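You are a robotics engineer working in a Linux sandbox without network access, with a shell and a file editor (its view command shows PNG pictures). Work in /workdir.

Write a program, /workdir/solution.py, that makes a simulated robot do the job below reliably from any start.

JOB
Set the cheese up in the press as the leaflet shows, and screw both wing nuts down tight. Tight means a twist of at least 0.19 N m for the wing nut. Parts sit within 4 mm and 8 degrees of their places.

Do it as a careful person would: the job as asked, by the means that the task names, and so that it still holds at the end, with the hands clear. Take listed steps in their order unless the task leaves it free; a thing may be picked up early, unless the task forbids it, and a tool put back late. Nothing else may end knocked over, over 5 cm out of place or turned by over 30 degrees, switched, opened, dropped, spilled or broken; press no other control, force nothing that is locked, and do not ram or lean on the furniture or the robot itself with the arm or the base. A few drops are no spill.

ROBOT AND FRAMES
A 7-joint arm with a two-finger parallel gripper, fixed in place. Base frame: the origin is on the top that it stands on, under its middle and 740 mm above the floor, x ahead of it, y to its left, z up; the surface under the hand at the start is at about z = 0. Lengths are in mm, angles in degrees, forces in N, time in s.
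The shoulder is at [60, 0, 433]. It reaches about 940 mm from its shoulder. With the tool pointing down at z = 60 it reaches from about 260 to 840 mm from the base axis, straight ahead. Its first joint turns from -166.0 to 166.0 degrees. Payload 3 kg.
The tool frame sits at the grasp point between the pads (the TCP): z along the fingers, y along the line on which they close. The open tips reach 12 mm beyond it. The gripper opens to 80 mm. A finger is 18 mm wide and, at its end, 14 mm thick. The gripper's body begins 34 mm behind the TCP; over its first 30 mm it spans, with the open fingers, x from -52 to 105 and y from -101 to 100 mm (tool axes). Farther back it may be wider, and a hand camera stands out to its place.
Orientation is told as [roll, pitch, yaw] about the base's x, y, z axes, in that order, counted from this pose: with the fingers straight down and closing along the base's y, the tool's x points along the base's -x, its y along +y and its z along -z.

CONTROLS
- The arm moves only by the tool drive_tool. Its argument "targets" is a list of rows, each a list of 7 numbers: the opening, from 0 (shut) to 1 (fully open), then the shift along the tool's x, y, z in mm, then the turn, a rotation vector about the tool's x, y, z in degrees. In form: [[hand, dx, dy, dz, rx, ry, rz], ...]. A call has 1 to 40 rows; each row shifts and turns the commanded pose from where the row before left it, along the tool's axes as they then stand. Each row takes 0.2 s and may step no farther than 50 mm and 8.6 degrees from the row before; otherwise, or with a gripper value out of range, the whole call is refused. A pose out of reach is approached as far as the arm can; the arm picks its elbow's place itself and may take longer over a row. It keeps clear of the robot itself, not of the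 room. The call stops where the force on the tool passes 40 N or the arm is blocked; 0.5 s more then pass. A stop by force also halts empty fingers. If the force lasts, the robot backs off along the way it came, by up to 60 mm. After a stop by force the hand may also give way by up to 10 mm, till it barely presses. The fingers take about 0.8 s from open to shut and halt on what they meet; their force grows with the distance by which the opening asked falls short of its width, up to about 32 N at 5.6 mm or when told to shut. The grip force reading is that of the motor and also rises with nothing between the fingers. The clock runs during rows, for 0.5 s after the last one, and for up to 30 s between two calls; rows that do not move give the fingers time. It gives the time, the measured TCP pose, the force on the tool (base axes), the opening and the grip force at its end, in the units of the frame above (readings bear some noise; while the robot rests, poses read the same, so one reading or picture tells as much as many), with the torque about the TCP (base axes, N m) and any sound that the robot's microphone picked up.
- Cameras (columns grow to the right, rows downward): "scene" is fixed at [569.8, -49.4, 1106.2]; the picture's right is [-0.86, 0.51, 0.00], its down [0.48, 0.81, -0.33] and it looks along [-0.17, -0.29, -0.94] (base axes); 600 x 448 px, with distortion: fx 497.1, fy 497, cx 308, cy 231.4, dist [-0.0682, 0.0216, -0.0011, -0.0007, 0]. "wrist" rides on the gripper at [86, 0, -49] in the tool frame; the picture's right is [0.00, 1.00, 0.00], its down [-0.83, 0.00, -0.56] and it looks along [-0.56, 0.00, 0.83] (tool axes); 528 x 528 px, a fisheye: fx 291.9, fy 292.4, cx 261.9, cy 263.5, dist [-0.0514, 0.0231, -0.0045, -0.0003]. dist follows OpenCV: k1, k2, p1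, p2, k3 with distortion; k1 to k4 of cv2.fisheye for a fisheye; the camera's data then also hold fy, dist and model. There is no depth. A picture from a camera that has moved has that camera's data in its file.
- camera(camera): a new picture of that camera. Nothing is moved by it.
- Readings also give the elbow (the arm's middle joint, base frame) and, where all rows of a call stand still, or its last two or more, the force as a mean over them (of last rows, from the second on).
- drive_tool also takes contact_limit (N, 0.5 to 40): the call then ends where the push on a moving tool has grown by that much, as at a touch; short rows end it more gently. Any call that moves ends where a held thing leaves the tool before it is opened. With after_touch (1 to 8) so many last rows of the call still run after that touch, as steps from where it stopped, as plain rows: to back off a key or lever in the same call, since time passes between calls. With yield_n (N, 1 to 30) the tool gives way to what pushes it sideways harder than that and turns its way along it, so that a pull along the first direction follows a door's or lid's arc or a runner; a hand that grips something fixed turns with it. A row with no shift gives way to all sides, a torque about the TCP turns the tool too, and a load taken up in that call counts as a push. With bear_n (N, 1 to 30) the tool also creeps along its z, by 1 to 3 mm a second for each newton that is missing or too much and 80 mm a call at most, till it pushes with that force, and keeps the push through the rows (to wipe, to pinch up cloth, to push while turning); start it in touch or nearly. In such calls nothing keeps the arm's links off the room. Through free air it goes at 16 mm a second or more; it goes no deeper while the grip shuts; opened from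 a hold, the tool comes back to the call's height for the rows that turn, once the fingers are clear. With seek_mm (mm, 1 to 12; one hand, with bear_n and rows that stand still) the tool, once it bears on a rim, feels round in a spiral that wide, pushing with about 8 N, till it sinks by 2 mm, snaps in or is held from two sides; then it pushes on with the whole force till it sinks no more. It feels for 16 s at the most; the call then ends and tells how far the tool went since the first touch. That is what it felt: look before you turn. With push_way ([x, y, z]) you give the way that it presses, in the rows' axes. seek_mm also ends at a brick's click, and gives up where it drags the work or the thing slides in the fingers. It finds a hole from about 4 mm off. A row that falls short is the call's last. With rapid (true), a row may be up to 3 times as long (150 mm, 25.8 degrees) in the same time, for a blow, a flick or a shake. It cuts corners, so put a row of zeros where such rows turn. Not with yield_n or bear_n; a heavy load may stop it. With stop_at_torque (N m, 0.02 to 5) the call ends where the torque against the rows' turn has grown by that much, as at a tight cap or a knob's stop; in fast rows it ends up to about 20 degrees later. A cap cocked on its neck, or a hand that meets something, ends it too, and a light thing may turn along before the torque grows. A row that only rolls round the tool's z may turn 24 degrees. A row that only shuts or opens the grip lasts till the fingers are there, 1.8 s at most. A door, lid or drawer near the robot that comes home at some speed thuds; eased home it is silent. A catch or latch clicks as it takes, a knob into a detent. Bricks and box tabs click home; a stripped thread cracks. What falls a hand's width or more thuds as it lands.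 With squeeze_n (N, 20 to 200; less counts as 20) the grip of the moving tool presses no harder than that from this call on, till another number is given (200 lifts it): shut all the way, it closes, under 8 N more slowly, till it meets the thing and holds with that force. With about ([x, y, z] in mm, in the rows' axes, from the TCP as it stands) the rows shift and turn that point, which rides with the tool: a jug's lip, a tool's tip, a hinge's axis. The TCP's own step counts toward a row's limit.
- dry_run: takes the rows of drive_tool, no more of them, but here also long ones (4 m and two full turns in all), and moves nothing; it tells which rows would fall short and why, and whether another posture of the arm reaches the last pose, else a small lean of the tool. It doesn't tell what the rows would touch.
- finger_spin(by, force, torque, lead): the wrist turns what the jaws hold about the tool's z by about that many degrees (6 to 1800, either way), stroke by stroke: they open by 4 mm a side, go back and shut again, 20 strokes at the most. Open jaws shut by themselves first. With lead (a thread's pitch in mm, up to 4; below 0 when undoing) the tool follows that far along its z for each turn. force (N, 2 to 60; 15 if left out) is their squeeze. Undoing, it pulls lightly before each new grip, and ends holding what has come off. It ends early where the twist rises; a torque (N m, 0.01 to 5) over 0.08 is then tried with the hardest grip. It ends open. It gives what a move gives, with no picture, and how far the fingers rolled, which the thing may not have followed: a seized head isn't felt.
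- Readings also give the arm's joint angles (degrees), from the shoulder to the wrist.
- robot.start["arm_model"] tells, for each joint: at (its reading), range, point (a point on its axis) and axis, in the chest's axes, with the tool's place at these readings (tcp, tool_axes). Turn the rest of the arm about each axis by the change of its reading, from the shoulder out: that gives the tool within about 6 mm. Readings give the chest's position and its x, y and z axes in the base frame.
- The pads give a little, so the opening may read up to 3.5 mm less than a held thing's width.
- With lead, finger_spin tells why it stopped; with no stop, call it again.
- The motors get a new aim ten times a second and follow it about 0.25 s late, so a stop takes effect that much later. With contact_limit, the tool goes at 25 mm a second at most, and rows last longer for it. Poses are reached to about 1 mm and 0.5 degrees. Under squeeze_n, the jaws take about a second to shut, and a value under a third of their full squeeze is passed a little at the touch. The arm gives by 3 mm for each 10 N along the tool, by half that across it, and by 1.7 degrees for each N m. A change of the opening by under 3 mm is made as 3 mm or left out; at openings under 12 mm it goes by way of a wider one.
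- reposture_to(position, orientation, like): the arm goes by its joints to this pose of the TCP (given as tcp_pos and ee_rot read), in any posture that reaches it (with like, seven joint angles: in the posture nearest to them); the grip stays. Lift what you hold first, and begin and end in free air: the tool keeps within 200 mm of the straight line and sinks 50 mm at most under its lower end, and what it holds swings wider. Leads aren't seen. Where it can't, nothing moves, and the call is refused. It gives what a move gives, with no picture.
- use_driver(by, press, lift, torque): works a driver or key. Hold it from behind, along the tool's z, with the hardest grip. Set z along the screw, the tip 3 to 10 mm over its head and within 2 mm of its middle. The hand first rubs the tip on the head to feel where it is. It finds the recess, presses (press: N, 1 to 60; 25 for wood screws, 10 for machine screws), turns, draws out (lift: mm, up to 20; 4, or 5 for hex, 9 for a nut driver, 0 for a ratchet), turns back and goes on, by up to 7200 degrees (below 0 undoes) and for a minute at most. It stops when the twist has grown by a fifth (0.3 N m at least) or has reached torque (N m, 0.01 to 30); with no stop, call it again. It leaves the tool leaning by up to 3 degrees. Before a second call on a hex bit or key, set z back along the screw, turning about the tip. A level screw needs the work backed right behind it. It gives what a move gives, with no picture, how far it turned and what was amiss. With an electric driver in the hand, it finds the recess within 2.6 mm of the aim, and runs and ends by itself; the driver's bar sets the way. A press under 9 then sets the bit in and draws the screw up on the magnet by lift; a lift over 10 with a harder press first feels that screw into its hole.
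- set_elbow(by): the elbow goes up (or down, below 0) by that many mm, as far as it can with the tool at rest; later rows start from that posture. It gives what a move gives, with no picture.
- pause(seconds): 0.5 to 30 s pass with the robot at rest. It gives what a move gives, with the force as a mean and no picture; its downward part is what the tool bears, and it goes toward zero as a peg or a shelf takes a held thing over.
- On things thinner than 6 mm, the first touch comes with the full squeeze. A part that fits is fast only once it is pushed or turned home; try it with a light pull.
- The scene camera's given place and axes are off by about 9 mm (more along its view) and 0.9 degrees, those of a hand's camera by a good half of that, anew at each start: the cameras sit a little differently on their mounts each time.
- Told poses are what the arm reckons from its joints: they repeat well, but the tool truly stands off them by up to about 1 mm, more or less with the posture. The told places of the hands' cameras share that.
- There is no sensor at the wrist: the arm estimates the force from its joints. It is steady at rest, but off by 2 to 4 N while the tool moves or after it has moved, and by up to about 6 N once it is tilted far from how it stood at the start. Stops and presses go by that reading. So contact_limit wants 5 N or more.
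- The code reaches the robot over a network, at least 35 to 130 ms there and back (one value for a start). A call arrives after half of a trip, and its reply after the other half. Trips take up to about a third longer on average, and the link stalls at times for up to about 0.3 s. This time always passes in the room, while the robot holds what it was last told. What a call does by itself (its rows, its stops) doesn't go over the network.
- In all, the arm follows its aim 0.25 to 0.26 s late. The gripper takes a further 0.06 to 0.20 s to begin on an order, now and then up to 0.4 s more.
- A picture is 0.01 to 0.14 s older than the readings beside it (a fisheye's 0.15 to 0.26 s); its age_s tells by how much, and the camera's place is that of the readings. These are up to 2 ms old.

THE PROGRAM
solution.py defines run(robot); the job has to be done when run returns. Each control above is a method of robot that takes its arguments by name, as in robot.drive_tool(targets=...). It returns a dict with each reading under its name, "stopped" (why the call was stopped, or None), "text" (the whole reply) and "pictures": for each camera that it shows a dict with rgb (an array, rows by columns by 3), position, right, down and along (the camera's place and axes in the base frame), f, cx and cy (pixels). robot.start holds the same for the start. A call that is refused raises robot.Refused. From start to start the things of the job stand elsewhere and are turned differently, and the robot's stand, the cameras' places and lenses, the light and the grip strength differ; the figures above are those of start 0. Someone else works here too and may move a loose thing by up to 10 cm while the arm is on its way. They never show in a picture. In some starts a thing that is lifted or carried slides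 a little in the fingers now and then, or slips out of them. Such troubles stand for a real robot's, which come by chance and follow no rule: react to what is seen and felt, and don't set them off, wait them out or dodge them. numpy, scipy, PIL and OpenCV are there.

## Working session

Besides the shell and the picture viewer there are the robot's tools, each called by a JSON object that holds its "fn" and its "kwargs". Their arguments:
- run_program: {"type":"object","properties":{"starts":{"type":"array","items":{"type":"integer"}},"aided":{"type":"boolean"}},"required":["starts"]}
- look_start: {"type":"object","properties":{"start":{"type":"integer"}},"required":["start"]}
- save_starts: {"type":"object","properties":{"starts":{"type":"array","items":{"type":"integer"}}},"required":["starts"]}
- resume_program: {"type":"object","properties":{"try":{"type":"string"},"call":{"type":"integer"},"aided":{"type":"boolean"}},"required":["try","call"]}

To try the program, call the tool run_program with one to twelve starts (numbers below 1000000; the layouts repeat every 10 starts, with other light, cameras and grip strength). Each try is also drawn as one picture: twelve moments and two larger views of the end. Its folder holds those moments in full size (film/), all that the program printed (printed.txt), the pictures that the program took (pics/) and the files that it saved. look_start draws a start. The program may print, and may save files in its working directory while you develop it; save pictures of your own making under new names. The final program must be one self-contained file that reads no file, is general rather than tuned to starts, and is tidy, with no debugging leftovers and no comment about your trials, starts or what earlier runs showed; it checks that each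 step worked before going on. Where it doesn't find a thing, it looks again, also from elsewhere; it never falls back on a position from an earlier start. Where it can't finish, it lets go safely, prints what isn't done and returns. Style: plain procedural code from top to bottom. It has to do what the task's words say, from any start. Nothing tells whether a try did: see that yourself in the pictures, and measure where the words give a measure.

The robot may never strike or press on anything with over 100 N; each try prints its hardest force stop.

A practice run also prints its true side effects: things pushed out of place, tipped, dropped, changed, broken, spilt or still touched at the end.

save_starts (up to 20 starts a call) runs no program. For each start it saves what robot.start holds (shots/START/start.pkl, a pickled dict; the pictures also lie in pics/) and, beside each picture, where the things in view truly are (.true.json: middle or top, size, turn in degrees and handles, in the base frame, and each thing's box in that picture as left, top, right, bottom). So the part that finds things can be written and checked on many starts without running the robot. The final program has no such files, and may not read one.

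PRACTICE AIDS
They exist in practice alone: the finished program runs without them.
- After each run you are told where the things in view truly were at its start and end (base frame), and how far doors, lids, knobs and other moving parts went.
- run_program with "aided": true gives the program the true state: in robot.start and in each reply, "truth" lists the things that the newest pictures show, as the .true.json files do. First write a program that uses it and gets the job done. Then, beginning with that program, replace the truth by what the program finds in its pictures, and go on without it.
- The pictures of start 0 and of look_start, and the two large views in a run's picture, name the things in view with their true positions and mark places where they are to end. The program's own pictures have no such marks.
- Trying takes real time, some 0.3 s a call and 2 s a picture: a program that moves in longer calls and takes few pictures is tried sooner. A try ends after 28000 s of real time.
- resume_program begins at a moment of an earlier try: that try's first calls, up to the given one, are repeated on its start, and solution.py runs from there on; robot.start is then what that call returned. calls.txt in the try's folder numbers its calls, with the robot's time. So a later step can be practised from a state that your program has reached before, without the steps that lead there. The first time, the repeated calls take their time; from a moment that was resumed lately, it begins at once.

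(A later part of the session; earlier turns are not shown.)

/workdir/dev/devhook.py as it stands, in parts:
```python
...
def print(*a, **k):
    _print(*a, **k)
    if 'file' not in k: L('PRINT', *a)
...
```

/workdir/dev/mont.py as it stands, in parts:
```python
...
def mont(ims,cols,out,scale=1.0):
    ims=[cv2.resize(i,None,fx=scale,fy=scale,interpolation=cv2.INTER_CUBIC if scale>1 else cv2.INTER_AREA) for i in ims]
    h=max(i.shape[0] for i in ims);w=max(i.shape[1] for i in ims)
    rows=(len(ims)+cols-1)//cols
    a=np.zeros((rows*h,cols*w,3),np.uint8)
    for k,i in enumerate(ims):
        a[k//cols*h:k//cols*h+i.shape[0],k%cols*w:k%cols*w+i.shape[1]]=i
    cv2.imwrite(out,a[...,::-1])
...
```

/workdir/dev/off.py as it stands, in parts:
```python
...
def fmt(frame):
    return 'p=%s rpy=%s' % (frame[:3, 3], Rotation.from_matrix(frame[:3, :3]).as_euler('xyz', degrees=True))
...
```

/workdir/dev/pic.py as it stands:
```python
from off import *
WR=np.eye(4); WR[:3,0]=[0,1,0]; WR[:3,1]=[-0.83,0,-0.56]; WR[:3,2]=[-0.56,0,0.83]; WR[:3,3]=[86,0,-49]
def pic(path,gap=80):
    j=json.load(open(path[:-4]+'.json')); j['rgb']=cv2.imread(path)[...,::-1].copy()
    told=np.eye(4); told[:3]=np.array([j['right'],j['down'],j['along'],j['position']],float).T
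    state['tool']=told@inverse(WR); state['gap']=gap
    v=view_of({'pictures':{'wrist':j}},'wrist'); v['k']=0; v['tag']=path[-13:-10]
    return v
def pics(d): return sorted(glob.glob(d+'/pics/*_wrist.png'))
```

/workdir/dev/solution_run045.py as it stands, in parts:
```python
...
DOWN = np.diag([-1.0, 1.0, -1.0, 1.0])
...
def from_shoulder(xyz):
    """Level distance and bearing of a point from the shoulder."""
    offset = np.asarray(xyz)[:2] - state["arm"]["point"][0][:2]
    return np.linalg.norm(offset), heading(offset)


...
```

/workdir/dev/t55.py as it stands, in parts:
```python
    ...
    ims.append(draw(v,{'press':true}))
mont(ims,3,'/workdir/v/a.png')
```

{"fn": "run_program", "kwargs": {"starts": [130,131,132,133,134,135,136,137,138,139,140,141]}}

```text
start 130: the program ran to its end; ended at 797 s after 500 calls; force stops 0; side effects: none; picture: runs/045_start130/film.png
truly, at the start (base frame, mm): press base middle [350.0, -434.0, 110.0], turned 138.0 degrees; whey pan middle [513.0, -597.0, 10.0], turned 135.0 degrees; cheese mould middle [595.0, -418.0, 43.0], turned 157.0 degrees; wooden follower middle [725.0, -504.0, 30.0], turned 139.0 degrees; press bar middle [54.0, -272.0, 12.0], turned 149.0 degrees; press spring middle [266.0, -186.0, 28.0], turned 127.0 degrees; press spring middle [217.0, -123.0, 28.0], turned 127.0 degrees; wing nut middle [320.0, -151.0, 24.0], turned 127.0 degrees; wing nut middle [266.0, -79.0, 24.0], turned 127.0 degrees; peg board middle [265.0, -136.0, 10.0], turned 127.0 degrees
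truly, at the end (base frame, mm): press base middle [350.0, -434.0, 110.0], turned 138.0 degrees; whey pan middle [349.0, -434.0, 42.0], turned 149.0 degrees; cheese mould middle [349.0, -434.0, 78.0], turned 158.0 degrees; wooden follower middle [349.0, -435.0, 118.0], turned 127.0 degrees; press bar middle [350.0, -434.0, 160.0], turned 138.0 degrees; press spring middle [275.0, -366.0, 190.0], turned 84.0 degrees; press spring middle [424.0, -501.0, 190.0], turned 144.0 degrees; wing nut middle [424.0, -501.0, 223.0], turned -69.0 degrees; leaflet middle [327.0, -760.0, 133.0], turned 129.0 degrees
The cheese is set up in the press and both wing nuts are tight.

start 131: the program ran to its end; ended at 697 s after 399 calls; force stops 0; side effects: none; picture: runs/045_start131/film.png
truly, at the start (base frame, mm): press base middle [353.0, -415.0, 110.0], turned 137.0 degrees; whey pan middle [513.0, -597.0, 10.0], turned 135.0 degrees; cheese mould middle [574.0, -359.0, 43.0], turned 140.0 degrees; wooden follower middle [700.0, -544.0, 30.0], turned 156.0 degrees; press bar middle [95.0, -241.0, 12.0], turned 144.0 degrees; press spring middle [304.0, -162.0, 28.0], turned 149.0 degrees; press spring middle [235.0, -121.0, 28.0], turned 149.0 degrees; wing nut middle [342.0, -109.0, 24.0], turned 149.0 degrees; wing nut middle [264.0, -63.0, 24.0], turned 149.0 degrees; peg board middle [285.0, -116.0, 10.0], turned 149.0 degrees
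truly, at the end (base frame, mm): press base middle [353.0, -415.0, 110.0], turned 137.0 degrees; whey pan middle [353.0, -416.0, 42.0], turned 137.0 degrees; cheese mould middle [352.0, -415.0, 78.0], turned 141.0 degrees; wooden follower middle [786.0, -554.0, 30.0], turned 153.0 degrees; press bar middle [95.0, -241.0, 12.0], turned 144.0 degrees; press spring middle [304.0, -162.0, 28.0], turned 149.0 degrees; press spring middle [235.0, -121.0, 28.0], turned 149.0 degrees; wing nut middle [342.0, -109.0, 24.0], turned 149.0 degrees; wing nut middle [264.0, -63.0, 24.0], turned 149.0 degrees; leaflet middle [338.0, -716.0, 133.0], turned 129.0 degrees
Mishap: the fingers did not close well on the follower.
Mishap: the follower cannot be reached.
Mishap: the follower cannot be reached.
Mishap: the follower cannot be reached.
Mishap: the follower cannot be reached.
Mishap: the follower cannot be reached.
Mishap: the follower cannot be reached.
Mishap: the follower cannot be reached.
Mishap: the follower cannot be reached.
Mishap: the follower cannot be reached.
Mishap: the follower cannot be reached.
Mishap: the follower cannot be reached.
Stopped: the follower could not be put in its place. Not done: the follower on the curd; the bar over the rods; the first spring on its rod; the second spring on its rod; the first wing nut on its rod; the second wing nut on its rod; one wing nut tight; the other wing nut tight.

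start 132: the program ran to its end; ended at 857 s after 526 calls; force stops 0; side effects: none; picture: runs/045_start132/film.png
truly, at the start (base frame, mm): press base middle [547.0, -70.0, 110.0], turned 170.0 degrees; whey pan middle [787.0, -68.0, 10.0], turned 180.0 degrees; cheese mould middle [709.0, 156.0, 43.0], turned 174.0 degrees; wooden follower middle [905.0, 133.0, 30.0], turned -159.0 degrees; press bar middle [224.0, -162.0, 12.0], turned 169.0 degrees; press spring middle [330.0, 64.0, 28.0], turned -163.0 degrees; press spring middle [253.0, 41.0, 28.0], turned -163.0 degrees; wing nut middle [316.0, 128.0, 24.0], turned -163.0 degrees; wing nut middle [229.0, 102.0, 24.0], turned -163.0 degrees; peg board middle [283.0, 82.0, 10.0], turned -163.0 degrees
truly, at the end (base frame, mm): press base middle [546.0, -70.0, 110.0], turned 170.0 degrees; whey pan middle [548.0, -71.0, 42.0], turned -177.0 degrees; cheese mould middle [547.0, -71.0, 78.0], turned 179.0 degrees; wooden follower middle [548.0, -71.0, 118.0], turned -169.0 degrees; press bar middle [546.0, -70.0, 160.0], turned -10.0 degrees; press spring middle [644.0, -87.0, 190.0], turned -113.0 degrees; press spring middle [448.0, -53.0, 190.0], turned 176.0 degrees; wing nut middle [448.0, -54.0, 223.0], turned -24.0 degrees; wing nut middle [645.0, -87.0, 223.0], turned -24.0 degrees; leaflet middle [930.0, -281.0, 133.0], turned 171.0 degrees
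The cheese is set up in the press and both wing nuts are tight.

start 133: the program ran to its end; ended at 1033 s after 649 calls; force stops 0; side effects: none; picture: runs/045_start133/film.png
truly, at the start (base frame, mm): press base middle [431.0, -332.0, 110.0], turned 131.0 degrees; whey pan middle [568.0, -568.0, 10.0], turned 154.0 degrees; cheese mould middle [666.0, -304.0, 43.0], turned 132.0 degrees; wooden follower middle [739.0, -449.0, 30.0], turned 139.0 degrees; press bar middle [172.0, -186.0, 12.0], turned 108.0 degrees; press spring middle [340.0, -95.0, 28.0], turned 146.0 degrees; press spring middle [274.0, -50.0, 28.0], turned 146.0 degrees; wing nut middle [380.0, -44.0, 24.0], turned 146.0 degrees; wing nut middle [306.0, 7.0, 24.0], turned 146.0 degrees; leaflet middle [394.0, -727.0, 133.0], turned 134.0 degrees
truly, at the end (base frame, mm): press base middle [432.0, -332.0, 110.0], turned 131.0 degrees; whey pan middle [432.0, -333.0, 42.0], turned -118.0 degrees; cheese mould middle [432.0, -333.0, 78.0], turned 146.0 degrees; wooden follower middle [432.0, -332.0, 118.0], turned 95.0 degrees; press bar middle [432.0, -333.0, 160.0], turned -49.0 degrees; press spring middle [366.0, -257.0, 190.0], turned 158.0 degrees; press spring middle [496.0, -408.0, 190.0], turned 112.0 degrees; wing nut middle [366.0, -257.0, 223.0], turned -55.0 degrees; wing nut middle [498.0, -408.0, 223.0], turned -59.0 degrees; leaflet middle [394.0, -727.0, 133.0], turned 134.0 degrees
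Mishap: the fingers did not close well on the pan.
Mishap: the pan slipped out of the fingers.
Mishap: the arm was stopped on its way (the held thing left the tool; the commanded pose is now the measured one).
The cheese is set up in the press and both wing nuts are tight.

start 134: the program ran to its end; ended at 775 s after 466 calls; force stops 0; side effects: none; picture: runs/045_start134/film.png
truly, at the start (base frame, mm): press base middle [347.0, -440.0, 110.0], turned 126.0 degrees; whey pan middle [524.0, -646.0, 10.0], turned 122.0 degrees; cheese mould middle [594.0, -377.0, 43.0], turned 127.0 degrees; wooden follower middle [700.0, -557.0, 30.0], turned 119.0 degrees; press bar middle [90.0, -274.0, 12.0], turned 145.0 degrees; press spring middle [285.0, -176.0, 28.0], turned 153.0 degrees; press spring middle [214.0, -139.0, 28.0], turned 153.0 degrees; wing nut middle [319.0, -120.0, 24.0], turned 153.0 degrees; wing nut middle [239.0, -79.0, 24.0], turned 153.0 degrees; peg board middle [263.0, -131.0, 10.0], turned 153.0 degrees
truly, at the end (base frame, mm): press base middle [347.0, -440.0, 110.0], turned 126.0 degrees; whey pan middle [349.0, -441.0, 42.0], turned 98.0 degrees; cheese mould middle [347.0, -441.0, 78.0], turned 120.0 degrees; wooden follower middle [733.0, -597.0, 30.0], turned 132.0 degrees; press bar middle [90.0, -274.0, 12.0], turned 145.0 degrees; press spring middle [285.0, -176.0, 28.0], turned 153.0 degrees; press spring middle [214.0, -139.0, 28.0], turned 153.0 degrees; wing nut middle [319.0, -120.0, 24.0], turned 153.0 degrees; wing nut middle [239.0, -79.0, 24.0], turned 153.0 degrees
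Mishap: the pan slipped out of the fingers.
Mishap: the follower slipped out of the fingers.
Mishap: the fingers did not close well on the follower.
Mishap: the fingers did not close well on the follower.
Mishap: the follower cannot be reached.
Mishap: the follower cannot be reached.
Mishap: the follower cannot be reached.
Mishap: the follower cannot be reached.
Mishap: the follower cannot be reached.
Mishap: the follower cannot be reached.
Mishap: the follower cannot be reached.
Mishap: the follower cannot be reached.
Mishap: the follower cannot be reached.
Stopped: the follower could not be put in its place. Not done: the follower on the curd; the bar over the rods; the first spring on its rod; the second spring on its rod; the first wing nut on its rod; the second wing nut on its rod; one wing nut tight; the other wing nut tight.

start 135: the program ran to its end; ended at 929 s after 566 calls; force stops 0; side effects: none; picture: runs/045_start135/film.png
truly, at the start (base frame, mm): press base middle [563.0, -152.0, 110.0], turned -178.0 degrees; whey pan middle [784.0, -169.0, 10.0], turned 177.0 degrees; cheese mould middle [670.0, 44.0, 43.0], turned -177.0 degrees; wooden follower middle [876.0, 12.0, 30.0], turned 170.0 degrees; press bar middle [219.0, -184.0, 12.0], turned -175.0 degrees; press spring middle [359.0, -9.0, 28.0], turned -165.0 degrees; press spring middle [282.0, -30.0, 28.0], turned -165.0 degrees; wing nut middle [347.0, 55.0, 24.0], turned -165.0 degrees; wing nut middle [260.0, 32.0, 24.0], turned -165.0 degrees; peg board middle [313.0, 10.0, 10.0], turned -165.0 degrees
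truly, at the end (base frame, mm): press base middle [563.0, -153.0, 110.0], turned -178.0 degrees; whey pan middle [564.0, -153.0, 42.0], turned -166.0 degrees; cheese mould middle [563.0, -154.0, 78.0], turned -174.0 degrees; wooden follower middle [564.0, -153.0, 118.0], turned 173.0 degrees; press bar middle [564.0, -153.0, 160.0], turned 2.0 degrees; press spring middle [464.0, -157.0, 190.0], turned 166.0 degrees; press spring middle [663.0, -148.0, 190.0], turned 137.0 degrees; wing nut middle [463.0, -157.0, 223.0], turned 143.0 degrees; wing nut middle [663.0, -149.0, 223.0], turned -29.0 degrees; leaflet middle [805.0, -447.0, 133.0], turned -179.0 degrees
Mishap: the nut did not take the thread.
The cheese is set up in the press and both wing nuts are tight.

start 136: the program ran to its end; ended at 1089 s after 630 calls; force stops 0; side effects: none; picture: runs/045_start136/film.png
truly, at the start (base frame, mm): press base middle [547.0, -128.0, 110.0], turned -174.0 degrees; whey pan middle [817.0, -141.0, 10.0], turned -145.0 degrees; cheese mould middle [665.0, 85.0, 43.0], turned -151.0 degrees; wooden follower middle [850.0, 38.0, 30.0], turned 161.0 degrees; press bar middle [216.0, -175.0, 12.0], turned 162.0 degrees; press spring middle [366.0, 69.0, 28.0], turned -176.0 degrees; press spring middle [287.0, 63.0, 28.0], turned -176.0 degrees; wing nut middle [367.0, 134.0, 24.0], turned -176.0 degrees; wing nut middle [277.0, 127.0, 24.0], turned -176.0 degrees; peg board middle [324.0, 96.0, 10.0], turned -176.0 degrees
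truly, at the end (base frame, mm): press base middle [546.0, -128.0, 110.0], turned -175.0 degrees; whey pan middle [547.0, -128.0, 42.0], turned -168.0 degrees; cheese mould middle [548.0, -130.0, 78.0], turned -175.0 degrees; wooden follower middle [547.0, -129.0, 118.0], turned 122.0 degrees; press bar middle [547.0, -128.0, 160.0], turned 5.0 degrees; press spring middle [447.0, -138.0, 190.0], turned 115.0 degrees; press spring middle [646.0, -119.0, 190.0], turned 159.0 degrees; wing nut middle [447.0, -138.0, 223.0], turned 144.0 degrees; wing nut middle [646.0, -118.0, 223.0], turned -28.0 degrees; leaflet middle [719.0, -402.0, 133.0], turned 180.0 degrees
Mishap: the nut slipped out of the fingers.
Mishap: the nut slipped out of the fingers.
The cheese is set up in the press and both wing nuts are tight.

start 137: the program ran to its end; ended at 768 s after 457 calls; force stops 0; side effects: none; picture: runs/045_start137/film.png
truly, at the start (base frame, mm): press base middle [541.0, -78.0, 110.0], turned -178.0 degrees; whey pan middle [813.0, -90.0, 10.0], turned 159.0 degrees; cheese mould middle [683.0, 132.0, 43.0], turned -170.0 degrees; wooden follower middle [899.0, 144.0, 30.0], turned 180.0 degrees; press bar middle [249.0, -173.0, 12.0], turned -177.0 degrees; press spring middle [387.0, 94.0, 28.0], turned -180.0 degrees; press spring middle [307.0, 94.0, 28.0], turned -180.0 degrees; wing nut middle [392.0, 159.0, 24.0], turned -180.0 degrees; wing nut middle [302.0, 159.0, 24.0], turned -180.0 degrees; small farm cheese middle [150.0, -360.0, 22.0], turned 180.0 degrees; small farm cheese middle [20.0, -330.0, 22.0], turned 180.0 degrees
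truly, at the end (base frame, mm): press base middle [540.0, -78.0, 110.0], turned -178.0 degrees; whey pan middle [542.0, -78.0, 42.0], turned 159.0 degrees; cheese mould middle [541.0, -78.0, 78.0], turned -166.0 degrees; wooden follower middle [542.0, -78.0, 118.0], turned 93.0 degrees; press bar middle [541.0, -79.0, 160.0], turned 2.0 degrees; press spring middle [640.0, -75.0, 190.0], turned 124.0 degrees; press spring middle [440.0, -81.0, 190.0], turned 154.0 degrees; wing nut middle [440.0, -81.0, 223.0], turned -29.0 degrees; wing nut middle [640.0, -74.0, 223.0], turned 161.0 degrees; leaflet middle [815.0, -314.0, 133.0], turned -179.0 degrees
The cheese is set up in the press and both wing nuts are tight.

start 138: the program ran to its end; ended at 867 s after 527 calls; force stops 0; side effects: none; picture: runs/045_start138/film.png
truly, at the start (base frame, mm): press base middle [568.0, 49.0, 110.0], turned 178.0 degrees; whey pan middle [805.0, 27.0, 10.0], turned -172.0 degrees; cheese mould middle [695.0, 235.0, 43.0], turned 159.0 degrees; wooden follower middle [888.0, 230.0, 30.0], turned -168.0 degrees; press bar middle [246.0, -97.0, 12.0], turned 170.0 degrees; press spring middle [328.0, 147.0, 28.0], turned -157.0 degrees; press spring middle [255.0, 116.0, 28.0], turned -157.0 degrees; wing nut middle [307.0, 209.0, 24.0], turned -157.0 degrees; wing nut middle [224.0, 173.0, 24.0], turned -157.0 degrees; peg board middle [280.0, 159.0, 10.0], turned -157.0 degrees
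truly, at the end (base frame, mm): press base middle [568.0, 49.0, 110.0], turned 177.0 degrees; whey pan middle [570.0, 48.0, 42.0], turned -159.0 degrees; cheese mould middle [568.0, 48.0, 78.0], turned 172.0 degrees; wooden follower middle [569.0, 48.0, 118.0], turned 174.0 degrees; press bar middle [568.0, 49.0, 160.0], turned -2.0 degrees; press spring middle [468.0, 54.0, 190.0], turned -145.0 degrees; press spring middle [668.0, 45.0, 190.0], turned -146.0 degrees; wing nut middle [468.0, 53.0, 223.0], turned -6.0 degrees; wing nut middle [668.0, 44.0, 223.0], turned -10.0 degrees; leaflet middle [879.0, -196.0, 133.0], turned -173.0 degrees
The cheese is set up in the press and both wing nuts are tight.

start 139: the program ran to its end; ended at 1111 s after 686 calls; force stops 0; side effects: none; picture: runs/045_start139/film.png
truly, at the start (base frame, mm): press base middle [541.0, -59.0, 110.0], turned -178.0 degrees; whey pan middle [761.0, -46.0, 10.0], turned 177.0 degrees; cheese mould middle [714.0, 143.0, 43.0], turned 172.0 degrees; wooden follower middle [908.0, -30.0, 30.0], turned 170.0 degrees; press bar middle [228.0, -166.0, 12.0], turned 170.0 degrees; press spring middle [341.0, 23.0, 28.0], turned -170.0 degrees; press spring middle [262.0, 9.0, 28.0], turned -170.0 degrees; wing nut middle [335.0, 88.0, 24.0], turned -170.0 degrees; wing nut middle [246.0, 72.0, 24.0], turned -170.0 degrees; peg board middle [296.0, 46.0, 10.0], turned -170.0 degrees
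truly, at the end (base frame, mm): press base middle [542.0, -60.0, 110.0], turned -178.0 degrees; whey pan middle [542.0, -60.0, 42.0], turned 165.0 degrees; cheese mould middle [542.0, -59.0, 78.0], turned -170.0 degrees; wooden follower middle [543.0, -59.0, 118.0], turned 98.0 degrees; press bar middle [543.0, -59.0, 160.0], turned 3.0 degrees; press spring middle [641.0, -56.0, 190.0], turned 160.0 degrees; press spring middle [442.0, -63.0, 190.0], turned -168.0 degrees; wing nut middle [443.0, -63.0, 223.0], turned -26.0 degrees; wing nut middle [642.0, -56.0, 223.0], turned -20.0 degrees; leaflet middle [745.0, -271.0, 133.0], turned -177.0 degrees
Mishap: the pan slipped out of the fingers.
Mishap: the pan slipped out of the fingers.
Mishap: the press is not seen where it stood.
Mishap: the pan slipped out of the fingers.
The cheese is set up in the press and both wing nuts are tight.

start 140: the program ran to its end; ended at 792 s after 490 calls; force stops 0; side effects: none; picture: runs/045_start140/film.png
truly, at the start (base frame, mm): press base middle [350.0, -434.0, 110.0], turned 138.0 degrees; whey pan middle [513.0, -597.0, 10.0], turned 135.0 degrees; cheese mould middle [595.0, -418.0, 43.0], turned 157.0 degrees; wooden follower middle [725.0, -504.0, 30.0], turned 139.0 degrees; press bar middle [54.0, -272.0, 12.0], turned 149.0 degrees; press spring middle [266.0, -186.0, 28.0], turned 127.0 degrees; press spring middle [217.0, -123.0, 28.0], turned 127.0 degrees; wing nut middle [320.0, -151.0, 24.0], turned 127.0 degrees; wing nut middle [266.0, -79.0, 24.0], turned 127.0 degrees; leaflet middle [327.0, -760.0, 133.0], turned 129.0 degrees
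truly, at the end (base frame, mm): press base middle [349.0, -434.0, 110.0], turned 138.0 degrees; whey pan middle [350.0, -435.0, 42.0], turned 147.0 degrees; cheese mould middle [349.0, -435.0, 78.0], turned 158.0 degrees; wooden follower middle [349.0, -435.0, 118.0], turned 127.0 degrees; press bar middle [350.0, -434.0, 160.0], turned -42.0 degrees; press spring middle [275.0, -366.0, 190.0], turned 55.0 degrees; press spring middle [423.0, -500.0, 190.0], turned 144.0 degrees; wing nut middle [423.0, -501.0, 223.0], turned -69.0 degrees; wing nut middle [275.0, -367.0, 223.0], turned -75.0 degrees; leaflet middle [327.0, -760.0, 133.0], turned 129.0 degrees
The cheese is set up in the press and both wing nuts are tight.

start 141: the program ran to its end; ended at 850 s after 519 calls; force stops 0; side effects: none; picture: runs/045_start141/film.png
truly, at the start (base frame, mm): press base middle [353.0, -415.0, 110.0], turned 137.0 degrees; whey pan middle [513.0, -597.0, 10.0], turned 135.0 degrees; cheese mould middle [574.0, -359.0, 43.0], turned 140.0 degrees; wooden follower middle [700.0, -544.0, 30.0], turned 156.0 degrees; press bar middle [95.0, -241.0, 12.0], turned 144.0 degrees; press spring middle [304.0, -162.0, 28.0], turned 149.0 degrees; press spring middle [235.0, -121.0, 28.0], turned 149.0 degrees; wing nut middle [342.0, -109.0, 24.0], turned 149.0 degrees; wing nut middle [264.0, -63.0, 24.0], turned 149.0 degrees; peg board middle [285.0, -116.0, 10.0], turned 149.0 degrees
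truly, at the end (base frame, mm): press base middle [353.0, -415.0, 110.0], turned 137.0 degrees; whey pan middle [354.0, -417.0, 42.0], turned 135.0 degrees; cheese mould middle [353.0, -416.0, 78.0], turned 141.0 degrees; wooden follower middle [354.0, -417.0, 118.0], turned 159.0 degrees; press bar middle [354.0, -415.0, 160.0], turned -43.0 degrees; press spring middle [279.0, -347.0, 190.0], turned 93.0 degrees; press spring middle [426.0, -482.0, 190.0], turned 165.0 degrees; wing nut middle [426.0, -482.0, 223.0], turned -67.0 degrees; leaflet middle [338.0, -716.0, 133.0], turned 129.0 degrees
The cheese is set up in the press and both wing nuts are tight.
```

```bash
cd /workdir/dev; python3 - <<'E'
from pic import *
for s,a,b in ((131,12,30),(134,24,62)):
    d='/workdir/runs/045_start%d'%s
    P=sorted(pics(d),key=lambda p:int(p.split('/')[-1].split('_')[0]))
    C=[l.split() for l in open(d+'/calls.txt') if 'camera' in l]
    print(s,len(P),len(C))
    for i,p in list(enumerate(P))[a:b]:
        t=pic(p)['tool']
        if from_shoulder(t[:3,3])[0]>700: print(i,p[-13:-10],C[i-1][:2],fmt(t@DOWN),'%.0f'%from_shoulder(t[:3,3])[0])
E
grep -n "FAR_GRASPS" -B1 -A1 p5_parts.py | head -20
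```

```text
131 95 94
17 115 ['94', '150.8'] p=[ 675.47 -520.44  131.48] rpy=[ -0.21 -23.21 -44.89] 806
134 107 106
27 178 ['150', '223.0'] p=[ 668.73 -527.52  126.14] rpy=[  0.02  30.87 134.81] 805
35 219 ['187', '284.3'] p=[ 667.9  -514.16  132.07] rpy=[ -0.02  22.83 120.16] 796
43 259 ['224', '343.2'] p=[ 663.   -527.18  123.15] rpy=[ -0.15  41.84 134.83] 801
7-# For far parts the hand leans, and stays back and low so that only the ends of the pads grip: (lean, back, low).
8:FAR_GRASPS = [(15, 0, 0), (23, 0, 0), (31, 0, 0), (35, 4, 0), (42, 6, 0), (50, 6, 0),
9-              (42, 11, 4), (42, 16, 8), (42, 20, 11), (42, 23, 13.5)]
--
56-    else:
57:        for lean, short, low in FAR_GRASPS:
58-            yield [hand @ pose(pitch=side * lean) @ pose((-side * low, 0, -short))
```

```bash
cd /workdir/dev; python3 - <<'E'
from pic import *
ims=[]
for s,idx in ((131,(2,16,17,24)),(134,(2,27,34,35,42,43,50,))):
    d='/workdir/runs/045_start%d'%s
    P=sorted(pics(d),key=lambda p:int(p.split('/')[-1].split('_')[0]))
    for i in idx:
        v=pic(P[i]); im=v['rgb'].copy(); cv2.putText(im,'%d #%d'%(s,i),(5,515),0,0.9,(255,0,0),2); ims.append(im)
mont(ims,4,'/workdir/v/a.png',0.75)
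E
for s in 131 134; do awk '{printf "%s:%s:%s ", $1,$2,substr($4,1,3)}' /workdir/runs/045_start$s/calls.txt | tr ' ' '\n' | sed -n "$([ $s = 131 ] && echo 86,104 || echo 144,236)p" | tr '\n' ' '; echo; done
```

```text
86:138.2:dri 87:140.2:dri 88:141.3:pau 89:141.4:cam 90:144.9:rep 91:147.2:rep 92:149.5:rep 93:150.6:pau 94:150.8:cam 95:152.2:dri 96:153.3:dri 97:156.1:dri 98:157.5:dri 99:158.6:dri 100:159.7:pau 101:162.7:dri 102:164.3:rep 103:165.8:rep 104:167.3:rep 
144:215.8:cam 145:218.1:rep 146:219.5:rep 147:220.7:rep 148:221.9:rep 149:223.0:pau 150:223.0:cam 151:224.6:dri 152:225.8:dri 153:228.3:dri 154:230.1:dri 155:232.9:dri 156:234.4:dri 157:235.4:pau 158:236.4:dri 159:239.6:dri 160:241.8:rep 161:243.9:rep 162:246.0:rep 163:247.1:pau 164:247.1:cam 165:249.8:rep 166:250.8:pau 167:250.9:cam 168:253.8:rep 169:256.5:rep 170:257.6:pau 171:257.6:cam 172:260.4:rep 173:261.5:pau 174:261.6:cam 175:264.9:rep 176:267.7:rep 177:268.8:pau 178:268.8:cam 179:271.6:rep 180:272.7:pau 181:272.7:cam 182:275.6:rep 183:276.6:pau 184:276.9:cam 185:283.2:rep 186:284.3:pau 187:284.3:cam 188:285.7:dri 189:286.8:dri 190:289.6:dri 191:290.9:dri 192:291.9:dri 193:292.9:pau 194:295.9:dri 195:298.0:rep 196:300.0:rep 197:301.9:rep 198:303.0:pau 199:303.1:cam 200:305.8:rep 201:306.9:pau 202:306.9:cam 203:309.8:rep 204:312.5:rep 205:313.6:pau 206:313.6:cam 207:316.5:rep 208:317.5:pau 209:317.6:cam 210:321.0:rep 211:323.8:rep 212:324.8:pau 213:324.9:cam 214:327.7:rep 215:328.7:pau 216:328.8:cam 217:331.6:rep 218:332.7:pau 219:332.7:cam 220:339.8:rep 221:340.9:rep 222:342.1:rep 223:343.2:pau 224:343.2:cam 225:344.7:dri 226:345.6:dri 227:348.2:dri 228:349.6:dri 229:350.6:dri 230:351.6:pau 231:354.6:dri 232:356.7:rep 233:358.8:rep 234:360.9:rep 235:362.0:pau 236:362.0:cam 
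```

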